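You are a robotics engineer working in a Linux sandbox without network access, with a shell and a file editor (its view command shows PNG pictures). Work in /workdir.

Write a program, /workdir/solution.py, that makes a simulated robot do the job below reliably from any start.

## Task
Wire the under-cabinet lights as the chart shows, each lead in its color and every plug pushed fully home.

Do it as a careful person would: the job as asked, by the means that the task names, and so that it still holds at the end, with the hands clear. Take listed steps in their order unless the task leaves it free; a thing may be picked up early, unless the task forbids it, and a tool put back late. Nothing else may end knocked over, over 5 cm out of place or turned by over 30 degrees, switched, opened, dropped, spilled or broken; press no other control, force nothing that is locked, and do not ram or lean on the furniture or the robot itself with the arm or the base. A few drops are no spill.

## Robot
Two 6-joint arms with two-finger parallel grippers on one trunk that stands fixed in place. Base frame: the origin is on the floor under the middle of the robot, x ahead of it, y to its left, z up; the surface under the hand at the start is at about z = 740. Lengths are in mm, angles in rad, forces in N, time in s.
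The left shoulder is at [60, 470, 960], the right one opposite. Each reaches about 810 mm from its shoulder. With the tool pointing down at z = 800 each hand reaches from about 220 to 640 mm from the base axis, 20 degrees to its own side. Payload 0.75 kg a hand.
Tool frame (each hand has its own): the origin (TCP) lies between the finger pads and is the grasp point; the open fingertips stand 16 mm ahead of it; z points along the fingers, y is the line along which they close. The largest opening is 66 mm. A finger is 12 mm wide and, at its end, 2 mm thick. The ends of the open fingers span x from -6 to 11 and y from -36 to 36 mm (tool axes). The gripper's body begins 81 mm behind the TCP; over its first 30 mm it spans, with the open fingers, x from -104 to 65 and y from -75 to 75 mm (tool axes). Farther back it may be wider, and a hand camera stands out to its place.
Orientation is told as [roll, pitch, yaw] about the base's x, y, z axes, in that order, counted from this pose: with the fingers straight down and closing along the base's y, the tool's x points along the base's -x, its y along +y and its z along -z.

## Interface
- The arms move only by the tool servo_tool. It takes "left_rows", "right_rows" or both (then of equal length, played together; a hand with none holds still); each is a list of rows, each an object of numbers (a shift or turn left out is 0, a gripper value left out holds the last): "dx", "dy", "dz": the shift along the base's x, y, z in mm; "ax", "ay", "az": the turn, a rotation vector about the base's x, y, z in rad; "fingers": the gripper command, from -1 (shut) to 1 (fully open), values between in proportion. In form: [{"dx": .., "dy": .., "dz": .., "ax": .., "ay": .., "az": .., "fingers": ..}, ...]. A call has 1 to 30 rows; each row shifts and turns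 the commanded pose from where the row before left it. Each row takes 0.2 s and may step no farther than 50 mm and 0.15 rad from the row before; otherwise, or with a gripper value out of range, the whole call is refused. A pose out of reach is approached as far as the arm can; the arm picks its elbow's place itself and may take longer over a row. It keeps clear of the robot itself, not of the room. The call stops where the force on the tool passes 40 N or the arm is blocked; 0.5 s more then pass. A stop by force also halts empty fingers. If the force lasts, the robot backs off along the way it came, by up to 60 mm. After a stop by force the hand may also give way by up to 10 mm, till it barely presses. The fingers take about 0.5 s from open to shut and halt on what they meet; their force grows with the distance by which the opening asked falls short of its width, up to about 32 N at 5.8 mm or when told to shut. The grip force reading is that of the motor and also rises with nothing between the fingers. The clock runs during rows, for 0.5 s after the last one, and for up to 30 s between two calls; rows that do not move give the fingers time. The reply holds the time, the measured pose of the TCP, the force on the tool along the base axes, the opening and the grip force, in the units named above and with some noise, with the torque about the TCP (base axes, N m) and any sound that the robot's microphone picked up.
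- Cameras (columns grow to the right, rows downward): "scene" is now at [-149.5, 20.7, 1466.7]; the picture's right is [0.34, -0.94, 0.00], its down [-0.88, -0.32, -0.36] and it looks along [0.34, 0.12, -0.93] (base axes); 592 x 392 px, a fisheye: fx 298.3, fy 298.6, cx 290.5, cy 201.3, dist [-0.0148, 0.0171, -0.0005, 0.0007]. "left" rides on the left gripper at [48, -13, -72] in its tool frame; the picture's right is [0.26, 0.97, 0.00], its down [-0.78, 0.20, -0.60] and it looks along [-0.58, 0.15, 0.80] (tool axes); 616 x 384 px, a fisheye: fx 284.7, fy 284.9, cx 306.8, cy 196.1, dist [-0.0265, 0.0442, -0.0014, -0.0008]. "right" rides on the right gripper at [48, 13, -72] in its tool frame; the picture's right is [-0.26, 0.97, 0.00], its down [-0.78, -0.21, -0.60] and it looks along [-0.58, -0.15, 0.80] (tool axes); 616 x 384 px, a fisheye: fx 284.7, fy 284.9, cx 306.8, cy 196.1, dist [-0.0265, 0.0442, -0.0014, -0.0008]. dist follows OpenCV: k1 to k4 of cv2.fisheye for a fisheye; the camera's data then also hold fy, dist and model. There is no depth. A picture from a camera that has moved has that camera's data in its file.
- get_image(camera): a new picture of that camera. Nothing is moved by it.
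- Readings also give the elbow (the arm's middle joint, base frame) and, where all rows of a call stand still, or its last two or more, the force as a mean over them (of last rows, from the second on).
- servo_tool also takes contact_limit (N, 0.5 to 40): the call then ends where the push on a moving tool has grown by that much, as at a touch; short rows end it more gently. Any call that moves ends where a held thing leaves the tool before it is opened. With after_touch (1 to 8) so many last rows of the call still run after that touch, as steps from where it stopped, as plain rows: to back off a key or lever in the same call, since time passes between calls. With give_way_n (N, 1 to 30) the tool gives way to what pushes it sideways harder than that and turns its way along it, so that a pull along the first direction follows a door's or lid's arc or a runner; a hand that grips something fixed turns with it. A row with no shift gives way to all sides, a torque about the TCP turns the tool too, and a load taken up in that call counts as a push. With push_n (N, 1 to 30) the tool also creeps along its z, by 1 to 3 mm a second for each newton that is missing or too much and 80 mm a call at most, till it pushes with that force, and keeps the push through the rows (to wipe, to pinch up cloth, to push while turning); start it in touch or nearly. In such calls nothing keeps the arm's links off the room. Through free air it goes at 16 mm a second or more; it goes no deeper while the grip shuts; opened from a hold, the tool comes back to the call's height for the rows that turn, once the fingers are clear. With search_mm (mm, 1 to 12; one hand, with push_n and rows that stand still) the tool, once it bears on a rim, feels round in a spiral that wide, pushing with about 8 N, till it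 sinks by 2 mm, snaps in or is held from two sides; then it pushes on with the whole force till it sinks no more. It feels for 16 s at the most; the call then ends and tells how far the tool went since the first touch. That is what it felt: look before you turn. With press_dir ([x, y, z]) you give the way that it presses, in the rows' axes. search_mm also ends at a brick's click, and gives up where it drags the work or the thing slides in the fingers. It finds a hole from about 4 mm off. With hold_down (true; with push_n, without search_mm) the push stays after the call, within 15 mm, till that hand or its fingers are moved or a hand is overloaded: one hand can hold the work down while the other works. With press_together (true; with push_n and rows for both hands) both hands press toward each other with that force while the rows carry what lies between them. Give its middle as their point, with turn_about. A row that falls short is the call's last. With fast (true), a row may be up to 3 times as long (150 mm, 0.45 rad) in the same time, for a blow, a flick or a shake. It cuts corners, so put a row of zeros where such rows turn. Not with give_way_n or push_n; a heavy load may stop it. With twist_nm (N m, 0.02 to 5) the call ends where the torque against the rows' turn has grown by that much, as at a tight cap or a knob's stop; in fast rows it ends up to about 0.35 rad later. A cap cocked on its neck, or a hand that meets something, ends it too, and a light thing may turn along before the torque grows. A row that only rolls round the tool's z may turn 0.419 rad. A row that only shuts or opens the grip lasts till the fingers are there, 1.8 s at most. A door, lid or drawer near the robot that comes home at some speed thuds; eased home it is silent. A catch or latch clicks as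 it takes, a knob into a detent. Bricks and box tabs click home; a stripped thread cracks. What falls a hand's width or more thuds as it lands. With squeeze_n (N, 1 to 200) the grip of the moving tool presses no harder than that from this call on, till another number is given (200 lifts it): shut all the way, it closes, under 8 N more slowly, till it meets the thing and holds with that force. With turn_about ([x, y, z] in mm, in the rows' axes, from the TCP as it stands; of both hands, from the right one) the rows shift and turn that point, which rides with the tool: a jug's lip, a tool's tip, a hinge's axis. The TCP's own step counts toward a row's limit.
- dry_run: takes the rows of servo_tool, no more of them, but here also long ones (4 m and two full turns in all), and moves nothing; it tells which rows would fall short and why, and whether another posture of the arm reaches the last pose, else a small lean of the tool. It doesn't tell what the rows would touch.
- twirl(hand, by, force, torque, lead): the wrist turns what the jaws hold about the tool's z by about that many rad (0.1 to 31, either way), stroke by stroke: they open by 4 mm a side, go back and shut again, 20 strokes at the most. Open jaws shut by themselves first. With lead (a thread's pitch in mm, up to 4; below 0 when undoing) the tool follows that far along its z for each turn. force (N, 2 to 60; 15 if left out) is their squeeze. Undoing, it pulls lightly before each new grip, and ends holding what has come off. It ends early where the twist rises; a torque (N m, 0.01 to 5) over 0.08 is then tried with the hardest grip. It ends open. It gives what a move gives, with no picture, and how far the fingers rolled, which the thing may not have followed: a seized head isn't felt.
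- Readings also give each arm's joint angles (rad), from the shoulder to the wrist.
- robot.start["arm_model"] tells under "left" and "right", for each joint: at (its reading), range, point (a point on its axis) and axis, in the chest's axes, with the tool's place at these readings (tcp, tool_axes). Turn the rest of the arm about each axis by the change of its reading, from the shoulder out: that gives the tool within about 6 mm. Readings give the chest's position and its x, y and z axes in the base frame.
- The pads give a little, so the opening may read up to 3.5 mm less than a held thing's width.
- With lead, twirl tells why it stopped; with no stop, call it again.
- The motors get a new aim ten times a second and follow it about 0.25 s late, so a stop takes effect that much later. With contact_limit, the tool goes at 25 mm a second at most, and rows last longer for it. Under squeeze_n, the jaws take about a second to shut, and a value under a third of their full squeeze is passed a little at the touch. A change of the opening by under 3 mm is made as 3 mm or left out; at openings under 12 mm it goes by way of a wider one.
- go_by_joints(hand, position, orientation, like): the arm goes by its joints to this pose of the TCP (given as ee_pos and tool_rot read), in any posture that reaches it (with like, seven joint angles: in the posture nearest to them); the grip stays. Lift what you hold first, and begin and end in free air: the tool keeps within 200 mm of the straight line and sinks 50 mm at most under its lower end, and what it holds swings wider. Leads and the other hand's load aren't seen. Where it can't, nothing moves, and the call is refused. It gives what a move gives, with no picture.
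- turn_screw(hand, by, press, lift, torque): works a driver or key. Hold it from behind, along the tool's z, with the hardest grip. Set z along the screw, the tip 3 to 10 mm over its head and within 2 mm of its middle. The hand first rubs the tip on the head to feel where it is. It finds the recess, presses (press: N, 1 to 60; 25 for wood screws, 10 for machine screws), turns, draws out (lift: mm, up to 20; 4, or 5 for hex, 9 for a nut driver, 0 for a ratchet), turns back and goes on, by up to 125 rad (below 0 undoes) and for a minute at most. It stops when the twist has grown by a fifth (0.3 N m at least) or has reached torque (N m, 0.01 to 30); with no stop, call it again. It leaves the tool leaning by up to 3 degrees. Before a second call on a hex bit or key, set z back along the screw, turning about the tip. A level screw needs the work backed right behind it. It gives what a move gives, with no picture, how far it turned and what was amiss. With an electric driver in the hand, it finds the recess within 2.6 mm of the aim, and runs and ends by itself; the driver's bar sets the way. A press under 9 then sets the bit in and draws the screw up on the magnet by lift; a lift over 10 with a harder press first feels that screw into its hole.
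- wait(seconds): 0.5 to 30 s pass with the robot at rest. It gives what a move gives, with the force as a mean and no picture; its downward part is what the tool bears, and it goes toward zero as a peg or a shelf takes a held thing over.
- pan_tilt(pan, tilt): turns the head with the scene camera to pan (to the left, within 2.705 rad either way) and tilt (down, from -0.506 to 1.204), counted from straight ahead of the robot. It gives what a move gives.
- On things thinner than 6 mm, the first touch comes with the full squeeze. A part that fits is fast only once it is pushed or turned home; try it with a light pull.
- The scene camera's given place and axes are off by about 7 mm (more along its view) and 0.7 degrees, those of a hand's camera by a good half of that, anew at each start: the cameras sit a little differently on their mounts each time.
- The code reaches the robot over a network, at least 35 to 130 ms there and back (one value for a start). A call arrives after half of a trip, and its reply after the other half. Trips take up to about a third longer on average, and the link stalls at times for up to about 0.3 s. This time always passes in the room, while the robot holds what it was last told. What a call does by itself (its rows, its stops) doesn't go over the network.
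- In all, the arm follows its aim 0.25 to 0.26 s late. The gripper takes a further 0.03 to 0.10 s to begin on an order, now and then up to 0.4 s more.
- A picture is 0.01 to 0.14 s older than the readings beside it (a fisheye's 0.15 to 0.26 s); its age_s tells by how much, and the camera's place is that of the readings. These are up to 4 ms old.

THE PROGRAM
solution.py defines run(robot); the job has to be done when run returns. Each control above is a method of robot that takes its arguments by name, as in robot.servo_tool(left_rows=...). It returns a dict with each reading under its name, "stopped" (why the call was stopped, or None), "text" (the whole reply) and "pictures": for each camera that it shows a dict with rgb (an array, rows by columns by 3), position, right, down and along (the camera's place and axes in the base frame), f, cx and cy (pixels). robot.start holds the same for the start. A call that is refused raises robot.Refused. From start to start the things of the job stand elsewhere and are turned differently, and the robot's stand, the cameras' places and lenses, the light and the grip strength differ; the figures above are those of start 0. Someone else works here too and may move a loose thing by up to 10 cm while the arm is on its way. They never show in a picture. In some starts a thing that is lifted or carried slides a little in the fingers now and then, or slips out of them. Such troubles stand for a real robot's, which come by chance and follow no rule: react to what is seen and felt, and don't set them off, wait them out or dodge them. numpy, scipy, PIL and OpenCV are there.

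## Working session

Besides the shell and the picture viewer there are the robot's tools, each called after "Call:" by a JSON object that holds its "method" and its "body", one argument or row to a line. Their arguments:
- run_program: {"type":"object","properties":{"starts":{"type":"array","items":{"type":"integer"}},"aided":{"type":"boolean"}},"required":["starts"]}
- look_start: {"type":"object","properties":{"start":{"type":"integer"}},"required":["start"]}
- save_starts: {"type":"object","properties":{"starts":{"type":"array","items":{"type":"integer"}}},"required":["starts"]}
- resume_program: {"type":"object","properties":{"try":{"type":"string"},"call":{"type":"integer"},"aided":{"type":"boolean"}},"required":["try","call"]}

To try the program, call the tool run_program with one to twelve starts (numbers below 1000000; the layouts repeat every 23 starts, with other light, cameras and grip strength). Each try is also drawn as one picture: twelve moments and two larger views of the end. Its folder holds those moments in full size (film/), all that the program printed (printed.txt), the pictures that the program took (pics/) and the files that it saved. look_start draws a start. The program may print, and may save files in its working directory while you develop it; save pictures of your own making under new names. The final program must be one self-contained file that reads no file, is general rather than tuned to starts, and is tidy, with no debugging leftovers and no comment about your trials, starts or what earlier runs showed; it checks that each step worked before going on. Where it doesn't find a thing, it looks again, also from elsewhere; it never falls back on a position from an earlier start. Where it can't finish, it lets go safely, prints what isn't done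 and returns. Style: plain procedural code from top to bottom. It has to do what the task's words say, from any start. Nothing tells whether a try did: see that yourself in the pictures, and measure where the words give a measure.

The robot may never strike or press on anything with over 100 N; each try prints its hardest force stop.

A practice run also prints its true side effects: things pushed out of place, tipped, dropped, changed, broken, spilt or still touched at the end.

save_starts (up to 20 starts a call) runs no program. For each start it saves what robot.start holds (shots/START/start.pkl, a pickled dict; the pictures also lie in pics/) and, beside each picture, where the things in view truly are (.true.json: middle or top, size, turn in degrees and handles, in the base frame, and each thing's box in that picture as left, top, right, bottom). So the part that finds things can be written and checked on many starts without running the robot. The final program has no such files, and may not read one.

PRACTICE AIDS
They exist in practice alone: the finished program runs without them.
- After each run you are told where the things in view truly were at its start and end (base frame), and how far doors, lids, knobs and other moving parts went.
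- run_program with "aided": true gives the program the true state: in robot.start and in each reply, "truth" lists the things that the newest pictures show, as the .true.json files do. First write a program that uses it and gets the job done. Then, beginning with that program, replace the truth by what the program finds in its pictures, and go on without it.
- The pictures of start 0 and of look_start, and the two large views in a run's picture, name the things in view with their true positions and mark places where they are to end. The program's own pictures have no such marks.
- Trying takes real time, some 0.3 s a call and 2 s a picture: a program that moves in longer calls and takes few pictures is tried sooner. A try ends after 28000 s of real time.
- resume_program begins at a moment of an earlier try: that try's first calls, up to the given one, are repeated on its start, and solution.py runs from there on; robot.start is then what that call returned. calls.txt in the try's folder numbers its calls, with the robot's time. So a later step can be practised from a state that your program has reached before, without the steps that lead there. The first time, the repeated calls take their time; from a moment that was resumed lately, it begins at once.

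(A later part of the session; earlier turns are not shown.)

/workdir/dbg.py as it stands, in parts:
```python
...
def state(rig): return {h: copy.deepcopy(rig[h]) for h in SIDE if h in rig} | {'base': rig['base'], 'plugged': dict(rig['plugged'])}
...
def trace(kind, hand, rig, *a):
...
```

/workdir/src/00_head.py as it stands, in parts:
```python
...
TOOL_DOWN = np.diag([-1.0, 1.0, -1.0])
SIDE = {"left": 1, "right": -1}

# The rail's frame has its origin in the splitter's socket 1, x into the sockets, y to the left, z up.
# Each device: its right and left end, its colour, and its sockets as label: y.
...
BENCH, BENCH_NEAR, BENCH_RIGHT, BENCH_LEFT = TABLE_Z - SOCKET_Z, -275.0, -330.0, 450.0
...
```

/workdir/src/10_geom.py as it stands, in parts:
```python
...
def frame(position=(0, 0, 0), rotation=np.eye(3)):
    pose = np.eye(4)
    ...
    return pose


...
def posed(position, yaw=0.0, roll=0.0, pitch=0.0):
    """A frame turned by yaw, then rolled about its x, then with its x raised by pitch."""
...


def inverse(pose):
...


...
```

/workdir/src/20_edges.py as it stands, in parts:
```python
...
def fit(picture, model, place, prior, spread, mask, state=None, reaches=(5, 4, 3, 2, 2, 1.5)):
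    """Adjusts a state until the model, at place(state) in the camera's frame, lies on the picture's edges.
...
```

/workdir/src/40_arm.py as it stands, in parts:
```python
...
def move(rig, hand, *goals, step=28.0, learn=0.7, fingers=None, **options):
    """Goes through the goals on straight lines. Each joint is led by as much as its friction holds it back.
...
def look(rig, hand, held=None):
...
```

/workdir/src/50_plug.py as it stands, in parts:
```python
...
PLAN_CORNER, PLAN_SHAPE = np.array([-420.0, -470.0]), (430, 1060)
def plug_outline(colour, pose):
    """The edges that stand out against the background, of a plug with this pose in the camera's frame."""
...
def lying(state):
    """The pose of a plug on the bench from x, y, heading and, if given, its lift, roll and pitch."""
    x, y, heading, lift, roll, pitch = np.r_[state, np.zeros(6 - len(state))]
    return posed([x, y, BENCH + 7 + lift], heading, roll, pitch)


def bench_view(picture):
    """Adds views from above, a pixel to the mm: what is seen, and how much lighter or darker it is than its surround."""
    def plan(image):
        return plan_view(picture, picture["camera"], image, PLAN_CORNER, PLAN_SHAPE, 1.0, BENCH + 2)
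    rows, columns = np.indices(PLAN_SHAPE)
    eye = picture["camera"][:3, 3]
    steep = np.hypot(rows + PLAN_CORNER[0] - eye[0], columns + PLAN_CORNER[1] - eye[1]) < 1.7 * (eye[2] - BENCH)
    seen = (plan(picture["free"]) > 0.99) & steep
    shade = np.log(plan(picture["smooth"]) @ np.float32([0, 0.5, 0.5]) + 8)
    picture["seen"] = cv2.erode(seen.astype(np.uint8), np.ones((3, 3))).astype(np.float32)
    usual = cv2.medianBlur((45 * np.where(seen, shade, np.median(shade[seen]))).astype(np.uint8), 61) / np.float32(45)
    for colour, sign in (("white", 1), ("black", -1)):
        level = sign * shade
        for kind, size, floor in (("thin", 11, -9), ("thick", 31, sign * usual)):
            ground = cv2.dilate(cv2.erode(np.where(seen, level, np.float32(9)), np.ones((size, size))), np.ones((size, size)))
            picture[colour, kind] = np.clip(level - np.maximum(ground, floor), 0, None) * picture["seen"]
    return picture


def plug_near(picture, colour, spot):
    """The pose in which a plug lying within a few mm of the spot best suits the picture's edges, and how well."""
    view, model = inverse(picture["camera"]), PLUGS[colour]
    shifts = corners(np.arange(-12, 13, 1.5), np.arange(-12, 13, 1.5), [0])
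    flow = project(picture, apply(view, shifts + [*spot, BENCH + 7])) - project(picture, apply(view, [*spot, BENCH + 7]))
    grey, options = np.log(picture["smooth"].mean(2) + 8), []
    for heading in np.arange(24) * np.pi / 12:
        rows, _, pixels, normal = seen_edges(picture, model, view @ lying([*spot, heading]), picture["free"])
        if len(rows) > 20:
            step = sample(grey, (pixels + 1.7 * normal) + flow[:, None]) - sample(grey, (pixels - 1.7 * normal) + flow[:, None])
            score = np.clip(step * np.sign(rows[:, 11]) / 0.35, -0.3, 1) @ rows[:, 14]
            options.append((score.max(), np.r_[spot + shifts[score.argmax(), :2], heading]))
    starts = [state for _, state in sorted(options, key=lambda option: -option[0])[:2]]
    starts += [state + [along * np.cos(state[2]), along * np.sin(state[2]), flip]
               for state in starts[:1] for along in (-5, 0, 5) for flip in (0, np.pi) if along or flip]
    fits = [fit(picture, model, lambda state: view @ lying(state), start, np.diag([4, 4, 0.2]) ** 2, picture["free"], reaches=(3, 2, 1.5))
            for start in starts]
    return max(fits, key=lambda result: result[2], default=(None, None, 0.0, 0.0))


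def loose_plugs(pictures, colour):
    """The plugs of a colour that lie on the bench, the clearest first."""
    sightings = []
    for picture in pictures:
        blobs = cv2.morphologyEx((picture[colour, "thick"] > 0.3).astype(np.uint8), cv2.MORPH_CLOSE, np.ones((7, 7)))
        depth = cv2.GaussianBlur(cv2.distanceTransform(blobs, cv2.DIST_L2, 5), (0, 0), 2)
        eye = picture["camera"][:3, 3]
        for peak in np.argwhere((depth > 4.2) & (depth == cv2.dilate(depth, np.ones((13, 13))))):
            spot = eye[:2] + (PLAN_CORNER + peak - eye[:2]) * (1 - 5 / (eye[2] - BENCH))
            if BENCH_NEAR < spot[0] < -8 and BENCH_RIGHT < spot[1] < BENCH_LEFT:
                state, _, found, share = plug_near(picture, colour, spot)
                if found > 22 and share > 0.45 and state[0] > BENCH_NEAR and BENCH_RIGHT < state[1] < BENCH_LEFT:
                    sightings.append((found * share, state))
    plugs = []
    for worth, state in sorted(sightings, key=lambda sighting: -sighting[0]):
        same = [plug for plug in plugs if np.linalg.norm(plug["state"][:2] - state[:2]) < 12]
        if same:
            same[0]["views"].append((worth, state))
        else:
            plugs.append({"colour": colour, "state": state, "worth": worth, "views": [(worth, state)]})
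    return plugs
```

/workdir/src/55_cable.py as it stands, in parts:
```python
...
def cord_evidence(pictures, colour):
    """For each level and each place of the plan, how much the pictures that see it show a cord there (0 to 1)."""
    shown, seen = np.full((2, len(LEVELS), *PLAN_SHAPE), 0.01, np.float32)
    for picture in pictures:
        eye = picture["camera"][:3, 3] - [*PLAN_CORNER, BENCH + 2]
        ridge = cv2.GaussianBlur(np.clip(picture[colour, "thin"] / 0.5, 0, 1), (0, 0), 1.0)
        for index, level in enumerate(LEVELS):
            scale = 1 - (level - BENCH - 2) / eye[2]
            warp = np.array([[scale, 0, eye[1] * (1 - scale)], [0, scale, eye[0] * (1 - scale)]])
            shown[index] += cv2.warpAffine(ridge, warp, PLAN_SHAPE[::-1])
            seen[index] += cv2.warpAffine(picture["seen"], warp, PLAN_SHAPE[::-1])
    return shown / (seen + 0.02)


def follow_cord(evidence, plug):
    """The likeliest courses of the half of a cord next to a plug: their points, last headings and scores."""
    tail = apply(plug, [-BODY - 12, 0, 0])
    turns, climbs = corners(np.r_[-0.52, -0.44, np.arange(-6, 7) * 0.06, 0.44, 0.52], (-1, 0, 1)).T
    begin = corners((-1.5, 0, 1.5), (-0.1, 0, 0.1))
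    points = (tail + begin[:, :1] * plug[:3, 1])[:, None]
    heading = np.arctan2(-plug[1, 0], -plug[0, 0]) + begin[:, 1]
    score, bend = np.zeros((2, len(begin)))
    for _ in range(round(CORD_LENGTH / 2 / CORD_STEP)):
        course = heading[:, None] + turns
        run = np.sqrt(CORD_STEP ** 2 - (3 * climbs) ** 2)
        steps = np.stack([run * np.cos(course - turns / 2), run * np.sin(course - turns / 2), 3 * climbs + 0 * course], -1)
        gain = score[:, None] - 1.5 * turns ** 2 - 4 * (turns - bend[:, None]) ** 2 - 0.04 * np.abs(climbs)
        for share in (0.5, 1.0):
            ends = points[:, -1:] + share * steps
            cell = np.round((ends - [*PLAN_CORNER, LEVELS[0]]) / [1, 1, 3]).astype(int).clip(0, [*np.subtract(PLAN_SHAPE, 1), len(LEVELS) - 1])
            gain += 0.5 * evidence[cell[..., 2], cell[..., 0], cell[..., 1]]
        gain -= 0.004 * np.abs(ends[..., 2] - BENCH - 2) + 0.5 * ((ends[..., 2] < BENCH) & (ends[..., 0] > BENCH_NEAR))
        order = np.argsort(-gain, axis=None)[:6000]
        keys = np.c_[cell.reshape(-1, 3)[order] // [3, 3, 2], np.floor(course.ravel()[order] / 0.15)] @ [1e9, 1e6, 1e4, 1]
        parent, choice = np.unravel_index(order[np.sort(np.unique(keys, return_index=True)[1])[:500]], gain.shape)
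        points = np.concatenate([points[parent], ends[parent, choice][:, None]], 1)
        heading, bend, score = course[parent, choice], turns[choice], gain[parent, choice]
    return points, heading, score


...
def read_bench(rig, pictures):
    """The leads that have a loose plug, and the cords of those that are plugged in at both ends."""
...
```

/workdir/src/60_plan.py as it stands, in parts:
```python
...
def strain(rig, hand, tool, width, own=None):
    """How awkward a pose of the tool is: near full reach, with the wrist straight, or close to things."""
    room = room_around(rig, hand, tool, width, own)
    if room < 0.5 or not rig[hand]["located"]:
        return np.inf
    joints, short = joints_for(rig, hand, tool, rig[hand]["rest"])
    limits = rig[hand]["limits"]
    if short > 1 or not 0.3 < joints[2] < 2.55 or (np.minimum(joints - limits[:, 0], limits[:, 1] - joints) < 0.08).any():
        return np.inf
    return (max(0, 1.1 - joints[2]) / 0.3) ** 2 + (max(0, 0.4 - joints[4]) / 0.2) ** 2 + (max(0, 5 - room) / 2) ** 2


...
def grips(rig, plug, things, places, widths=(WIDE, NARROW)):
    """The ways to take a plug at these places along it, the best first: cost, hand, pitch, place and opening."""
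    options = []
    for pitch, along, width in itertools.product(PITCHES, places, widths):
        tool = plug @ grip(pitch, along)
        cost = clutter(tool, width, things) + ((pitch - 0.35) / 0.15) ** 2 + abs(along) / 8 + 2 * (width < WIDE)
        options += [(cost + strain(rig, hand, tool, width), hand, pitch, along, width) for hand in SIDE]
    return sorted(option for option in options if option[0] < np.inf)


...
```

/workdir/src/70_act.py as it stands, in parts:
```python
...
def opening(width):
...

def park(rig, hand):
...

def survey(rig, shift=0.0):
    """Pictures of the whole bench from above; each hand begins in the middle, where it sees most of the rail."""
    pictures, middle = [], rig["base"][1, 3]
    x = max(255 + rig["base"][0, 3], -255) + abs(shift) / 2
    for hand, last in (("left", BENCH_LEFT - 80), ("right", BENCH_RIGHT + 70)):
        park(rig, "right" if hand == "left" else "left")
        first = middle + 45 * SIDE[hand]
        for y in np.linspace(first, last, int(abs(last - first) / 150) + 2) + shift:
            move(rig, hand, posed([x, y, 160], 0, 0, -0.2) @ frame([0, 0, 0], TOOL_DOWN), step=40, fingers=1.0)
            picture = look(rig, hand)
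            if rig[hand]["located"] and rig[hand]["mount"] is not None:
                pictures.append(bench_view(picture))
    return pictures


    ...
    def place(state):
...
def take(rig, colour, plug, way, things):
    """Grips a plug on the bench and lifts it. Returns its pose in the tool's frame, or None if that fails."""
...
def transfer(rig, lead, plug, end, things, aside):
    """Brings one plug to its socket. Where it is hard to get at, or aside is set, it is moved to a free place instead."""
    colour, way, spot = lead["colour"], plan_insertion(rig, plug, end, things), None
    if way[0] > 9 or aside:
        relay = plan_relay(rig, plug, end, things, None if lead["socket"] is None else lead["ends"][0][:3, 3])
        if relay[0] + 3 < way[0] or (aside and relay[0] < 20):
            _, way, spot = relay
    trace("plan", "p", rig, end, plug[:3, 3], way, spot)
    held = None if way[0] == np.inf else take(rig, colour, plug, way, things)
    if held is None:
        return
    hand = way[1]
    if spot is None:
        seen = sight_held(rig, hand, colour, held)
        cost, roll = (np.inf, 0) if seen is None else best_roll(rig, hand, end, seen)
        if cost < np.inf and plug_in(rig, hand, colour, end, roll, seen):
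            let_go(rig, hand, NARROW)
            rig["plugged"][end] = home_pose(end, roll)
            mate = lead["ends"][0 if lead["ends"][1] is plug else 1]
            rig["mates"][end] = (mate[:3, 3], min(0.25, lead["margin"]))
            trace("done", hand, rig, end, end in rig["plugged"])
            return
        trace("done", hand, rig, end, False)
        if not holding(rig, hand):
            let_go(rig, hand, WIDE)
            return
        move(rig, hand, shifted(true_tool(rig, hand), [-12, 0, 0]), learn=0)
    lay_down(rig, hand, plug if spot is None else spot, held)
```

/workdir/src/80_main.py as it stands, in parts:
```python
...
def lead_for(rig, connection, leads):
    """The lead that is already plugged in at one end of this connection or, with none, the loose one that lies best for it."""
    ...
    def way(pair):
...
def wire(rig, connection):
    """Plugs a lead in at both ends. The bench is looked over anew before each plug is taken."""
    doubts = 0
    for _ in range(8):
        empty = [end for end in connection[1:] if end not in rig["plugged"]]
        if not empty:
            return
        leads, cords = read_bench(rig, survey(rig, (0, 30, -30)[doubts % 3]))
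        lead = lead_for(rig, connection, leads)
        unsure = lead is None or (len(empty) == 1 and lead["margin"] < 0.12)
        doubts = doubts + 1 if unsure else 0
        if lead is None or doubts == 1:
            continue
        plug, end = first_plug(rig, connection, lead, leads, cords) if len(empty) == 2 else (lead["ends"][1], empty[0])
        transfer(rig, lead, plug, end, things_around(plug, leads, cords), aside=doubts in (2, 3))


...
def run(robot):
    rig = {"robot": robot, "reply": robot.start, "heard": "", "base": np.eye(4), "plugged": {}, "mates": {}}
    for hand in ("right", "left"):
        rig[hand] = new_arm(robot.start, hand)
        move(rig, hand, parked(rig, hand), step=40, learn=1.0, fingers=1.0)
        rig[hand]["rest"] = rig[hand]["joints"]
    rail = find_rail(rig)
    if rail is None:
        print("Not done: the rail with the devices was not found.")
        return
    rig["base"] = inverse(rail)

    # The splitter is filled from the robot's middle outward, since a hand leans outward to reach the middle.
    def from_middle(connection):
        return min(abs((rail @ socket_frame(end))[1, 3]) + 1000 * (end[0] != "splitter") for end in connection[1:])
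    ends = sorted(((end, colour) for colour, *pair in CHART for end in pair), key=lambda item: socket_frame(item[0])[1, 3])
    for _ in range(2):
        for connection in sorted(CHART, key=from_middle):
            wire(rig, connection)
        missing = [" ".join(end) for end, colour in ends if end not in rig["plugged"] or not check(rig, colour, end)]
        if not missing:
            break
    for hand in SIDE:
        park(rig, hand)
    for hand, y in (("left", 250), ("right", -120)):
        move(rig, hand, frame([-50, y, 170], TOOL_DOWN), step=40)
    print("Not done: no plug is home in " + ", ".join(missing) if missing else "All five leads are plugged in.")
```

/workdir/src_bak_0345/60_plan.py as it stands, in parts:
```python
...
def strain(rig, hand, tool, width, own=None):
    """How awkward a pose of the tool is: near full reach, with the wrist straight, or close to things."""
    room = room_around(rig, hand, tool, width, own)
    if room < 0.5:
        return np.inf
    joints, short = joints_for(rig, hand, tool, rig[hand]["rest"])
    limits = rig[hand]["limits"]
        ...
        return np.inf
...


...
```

View /workdir/v/a.png

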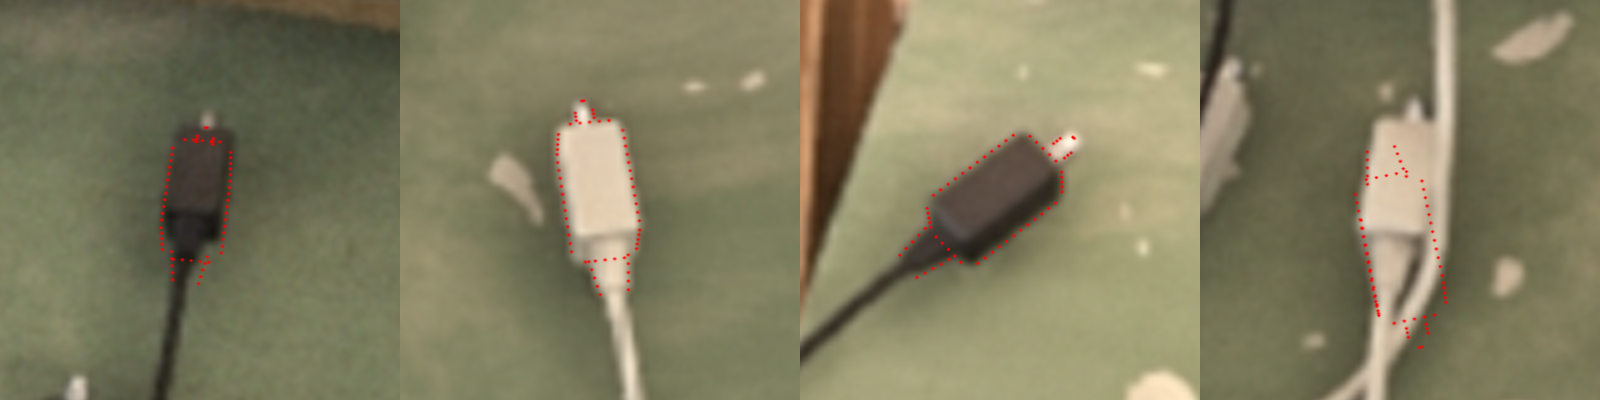

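View /workdir/v/b.png

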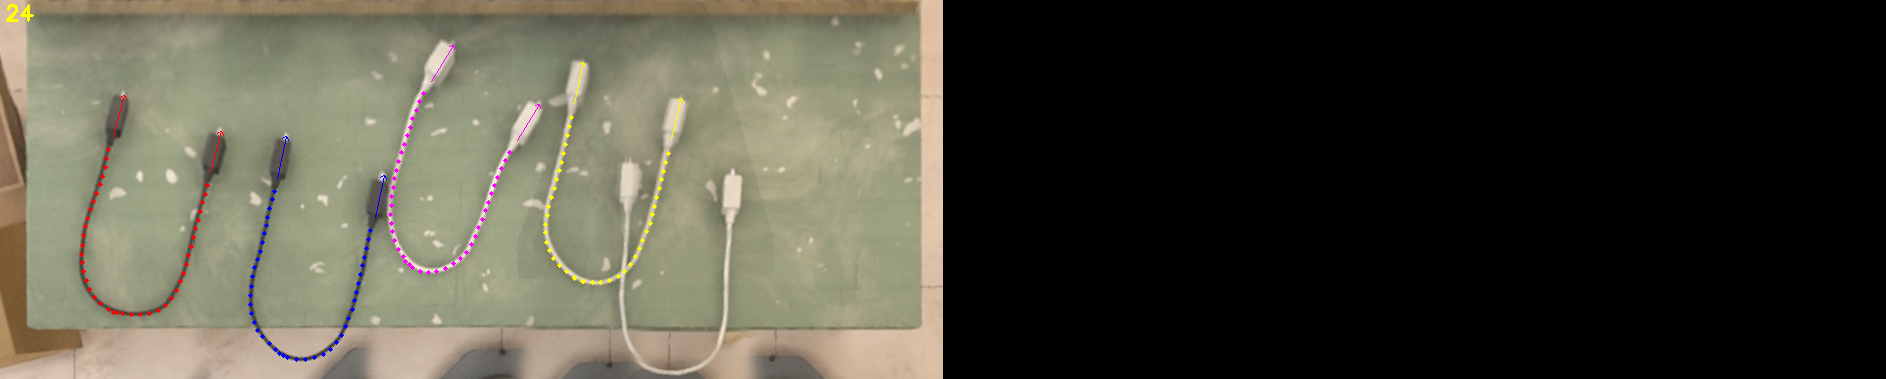

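```bash
cd /workdir && python3 - <<'E'
def sub(f,a,b):
    s=open(f).read(); assert s.count(a)==1,(f,a,s.count(a)); open(f,'w').write(s.replace(a,b))
f='src/55_cable.py'
sub(f,'''    return shown / (seen + 0.02)
''','''    # Beyond the bench a cord may not stand out against what lies below.
    x, y = np.indices(PLAN_SHAPE) + PLAN_CORNER[:, None, None]
    return np.maximum(shown / (seen + 0.02), np.float32(0.33) * ((x < BENCH_NEAR) | (y < BENCH_RIGHT) | (y > BENCH_LEFT)))
''')
sub(f,'''        order = np.argsort(-gain, axis=None)[:6000]
        keys = np.c_[cell.reshape(-1, 3)[order] // [3, 3, 2], np.floor(course.ravel()[order] / 0.15)] @ [1e9, 1e6, 1e4, 1]
        parent, choice = np.unravel_index(order[np.sort(np.unique(keys, return_index=True)[1])[:500]], gain.shape)
''','''        # The best course into each cell goes on, of a fine grid and of a coarse one.
        order = np.argsort(-gain, axis=None)
        states = np.c_[cell.reshape(-1, 3), course.ravel()][order]
        kept = [np.sort(np.unique(states // grid @ [1e9, 1e6, 1e4, 1], return_index=True)[1])[:300] for grid in ([3, 3, 2, 0.15], [9, 9, 8, 0.4])]
        parent, choice = np.unravel_index(order[np.union1d(*kept)], gain.shape)
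''')
f='src/50_plug.py'
sub(f,'''    fits = [fit(picture, model, lambda state: view @ lying(state), start, np.diag([4, 4, 0.2]) ** 2, picture["free"], reaches=(3, 2, 1.5))
            for start in starts]''','''    fits = [fit(picture, plug_outline(colour, view @ lying(start)), lambda state: view @ lying(state), start,
                np.diag([4, 4, 0.2]) ** 2, picture["free"], reaches=(3, 2, 1.5)) for start in starts]''')
sub(f,'''        same = [plug for plug in plugs if np.linalg.norm(plug["state"][:2] - state[:2]) < 12]
        if same:
            same[0]["views"].append((worth, state))
        else:
            plugs.append({"colour": colour, "state": state, "worth": worth, "views": [(worth, state)]})
''','''        if all(np.linalg.norm(plug["state"][:2] - state[:2]) > 12 for plug in plugs):
            plugs.append({"state": state, "worth": worth})
''')
sub(f,'''    """The pose of a plug on the bench from x, y, heading and, if given, its lift, roll and pitch."""
    x, y, heading, lift, roll, pitch = np.r_[state, np.zeros(6 - len(state))]
    return posed([x, y, BENCH + 7 + lift], heading, roll, pitch)
''','''    """The pose of a plug on the bench from its x, y and heading."""
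    return posed([*state[:2], BENCH + 7], state[2])
''')
sub(f,'if BENCH_NEAR < spot[0] < -8 and BENCH_RIGHT < spot[1] < BENCH_LEFT:','if on_bench(spot):')
sub(f,'state[0] > BENCH_NEAR and BENCH_RIGHT < state[1] < BENCH_LEFT:','on_bench(state):')
sub(f,'''def bench_view(picture):''','''def on_bench(place):
    return BENCH_NEAR + 5 < place[0] < -10 and BENCH_RIGHT < place[1] < BENCH_LEFT


def bench_view(picture):''')
f='src/60_plan.py'
sub(f,'''if room < 0.5 or not rig[hand]["located"]:''','if room < 0.5:')
sub(f,'''    """The ways to take a plug at these places along it, the best first: cost, hand, pitch, place and opening."""
    options = []
''','''    """The ways to take a plug at these places along it, the best first: cost, hand, pitch, place and opening.

    A way costs more for all that it has in common with one that failed on this plug."""
    options, failed = [], [part for place, way in rig["failed"] if np.linalg.norm(place - plug[:3, 3]) < 25 for part in way[1:4]]
''')
sub(f,'''        options += [(cost + strain(rig, hand, tool, width), hand,''','''        cost += failed.count(pitch) + failed.count(along)
        options += [(cost + strain(rig, hand, tool, width) + failed.count(hand), hand,''')
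f='src/70_act.py'
sub(f,'''def survey(rig, shift=0.0):
    """Pictures of the whole bench from above; each hand begins in the middle, where it sees most of the rail."""
    pictures, middle = [], rig["base"][1, 3]
    x = max(255 + rig["base"][0, 3], -255) + abs(shift) / 2
    for hand, last in (("left", BENCH_LEFT - 80), ("right", BENCH_RIGHT + 70)):
        park(rig, "right" if hand == "left" else "left")
        first = middle + 45 * SIDE[hand]
        for y in np.linspace(first, last, int(abs(last - first) / 150) + 2) + shift:
            move(rig, hand, posed([x, y, 160], 0, 0, -0.2) @ frame([0, 0, 0], TOOL_DOWN), step=40, fingers=1.0)
            picture = look(rig, hand)
            if rig[hand]["located"] and rig[hand]["mount"] is not None:
                pictures.append(bench_view(picture))
    return pictures
''','''def look_down(rig, hand, forward, y, pitch=-0.2):
    """A picture from high over the near part of the bench."""
    park(rig, OTHER[hand])
    x = max(255 + rig["base"][0, 3], -255) + forward
    move(rig, hand, posed([x, y, 160], 0, 0, pitch) @ frame([0, 0, 0], TOOL_DOWN), step=40, fingers=1.0)
    return look(rig, hand)


def calibrate(rig, hand):
    """Finds how a hand's camera sits on it and, by the rail, how far the arm's readings are off."""
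    for forward, aside, pitch in ((0, 45, -0.2), (60, 70, 0), (30, 150, 0.15), (100, 110, -0.1), (110, 45, 0.2), (70, 230, 0)):
        if look_down(rig, hand, forward, rig["base"][1, 3] + aside * SIDE[hand], pitch)["located"] and rig[hand]["mount"] is not None:
            return True
    return False


def survey(rig, shift):
    """Pictures of the whole bench; each hand begins in the middle, where it sees most of the rail."""
    pictures = []
    for hand, last in (("left", BENCH_LEFT - 80), ("right", BENCH_RIGHT + 70)):
        first = rig["base"][1, 3] + 45 * SIDE[hand]
        for y in np.linspace(first, last, int(abs(last - first) / 150) + 2):
            pictures.append(bench_view(look_down(rig, hand, abs(shift) / 2, y + shift)))
    return pictures
''')
s=open(f).read().replace('"right" if hand == "left" else "left"','OTHER[hand]').replace('look_down(rig, hand, forward','look_down(rig, hand, ahead').replace('-255) + forward','-255) + ahead').replace('for forward, aside','for ahead, aside');open(f,'w').write(s)
sub(f,'''    held = None if way[0] == np.inf else take(rig, colour, plug, way, things)
    if held is None:
        return
''','''    held = None if way[0] == np.inf else take(rig, colour, plug, way, things)
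    if held is None:
        rig["failed"].append((plug[:3, 3], way))
        return
''')
sub(f,'''        trace("done", hand, rig, end, False)
''','''        trace("done", hand, rig, end, False)
        rig["failed"].append((plug[:3, 3], way))
''')
sub('src/00_head.py','''SIDE = {"left": 1, "right": -1}
''','''SIDE = {"left": 1, "right": -1}
OTHER = {"left": "right", "right": "left"}
''')
f='src/80_main.py'
sub(f,'''    doubts = 0
    for _ in range(8):''','''    pictures, doubts = [], 0
    for _ in range(10):''')
sub(f,'''        leads, cords = read_bench(rig, survey(rig, (0, 30, -30)[doubts % 3]))
        lead = lead_for(rig, connection, leads)
        unsure = lead is None or (len(empty) == 1 and lead["margin"] < 0.12)
''','''        pictures = pictures[-7:] + survey(rig, (0, 45, -45)[doubts % 3])
        leads, cords = read_bench(rig, pictures)
        lead = lead_for(rig, connection, leads)
        unsure = lead is None or lead["margin"] < (0.15 if len(empty) == 1 else 0.03)
''')
sub(f,'''aside=doubts in (2, 3))
''','''aside=len(empty) == 1 and doubts in (2, 3))
        pictures = []
''')
sub(f,'''"mates": {}}''','''"mates": {}, "failed": []}''')
sub(f,'''    rig["base"] = inverse(rail)
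''','''    rig["base"] = inverse(rail)
    if not (calibrate(rig, "right") and calibrate(rig, "left")):
        print("Not done: a hand's camera did not make out the rail.")
        return
''')
E
./build.sh
time (python3 t22.py 016_start4 016_start6 016_start7 015_start2 014_start1 014_start2 > o1.txt 2>&1 &  python3 t22.py 016_start8 016_start9 016_start10 016_start11 016_start13 015_start[03] > o2.txt 2>&1; wait); cat o1.txt o2.txt | cut -c1-250
```

```text
1301 solution.py
014_start1 
014_start2 
015_start2 
  24: NEWb[343. 343.] 0.01 m0.00
  145: b[343. 412.] 0.25 m0.24 NEWw[-16.  61.] 0.48 m0.47
  207: NEWw[-15.  61.] 0.46 m0.46
  262: w4 [(14, -106, 16)] NEWw[16. 61.] 0.27 m0.26
  310: w3 [(18, -118, 20)] NEWw[20. 61.] 0.20 m0.20
  358: NEWb[343. 343.] 0.01 m0.00 w2 [(18, -126, 21)] NEWw[21. 61.] 0.13 m0.12
  378: NEWb[413. 413.] 0.01 m0.00 w2 [(21, -123, 17), (21, -107, 13)] NEWw[13. 61.] 0.33 m0.06
  540: b[343. 413.] 0.24 m0.23
  595: b[344. 413.] 0.26 m0.25
016_start4 
016_start6 
  27: b4 [(46, -76, 215), (20, -73, -321)]
  78: b4 [(43, -77, 216), (18, -74, -321)]
  130: b4 [(44, -169, 299), (19, -72, -321)]
016_start7 
015_start0 
015_start3 
  178: w[-90. -34.] 1.55 m0.09 w[-50.  39.] 0.54 m0.09
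016_start10 
  24: w[-162.  -72.] 0.35 m0.19 w[-213. -122.] 0.30 m0.19
  71: w[-162.  -71.] 0.38 m0.23 w[-212. -122.] 0.32 m0.23
  108: w[-161.  -71.] 0.41 m0.22 w[-212. -121.] 0.34 m0.22
016_start11 
  24: NEWw[-166.  -77.] 0.30 m0.29
016_start13 
  27: w[-65.  18.] 0.51 m0.10 w[-114.  -21.] 0.40 m0.10
016_start8 
  72: w[-51.  39.] 0.51 m0.24 w[-97.  -8.] 0.51 m0.24
  122: w[-51.  39.] 0.53 m0.25 w[-97.  -8.] 0.51 m0.25
016_start9 
  24: w[-285. -199.] 0.20 m0.19
  73: w[-284. -199.] 0.20 m0.19
  122: w[-284. -199.] 0.22 m0.21
  187: w[-284. -199.] 0.22 m0.22
  235: w[-284. -198.] 0.22 m0.21
  281: w[-284. -199.] 0.23 m0.23
  329: w[-284. -199.] 0.23 m0.22
real	5m39.740s
user	9m21.882s
sys	0m17.165s
```

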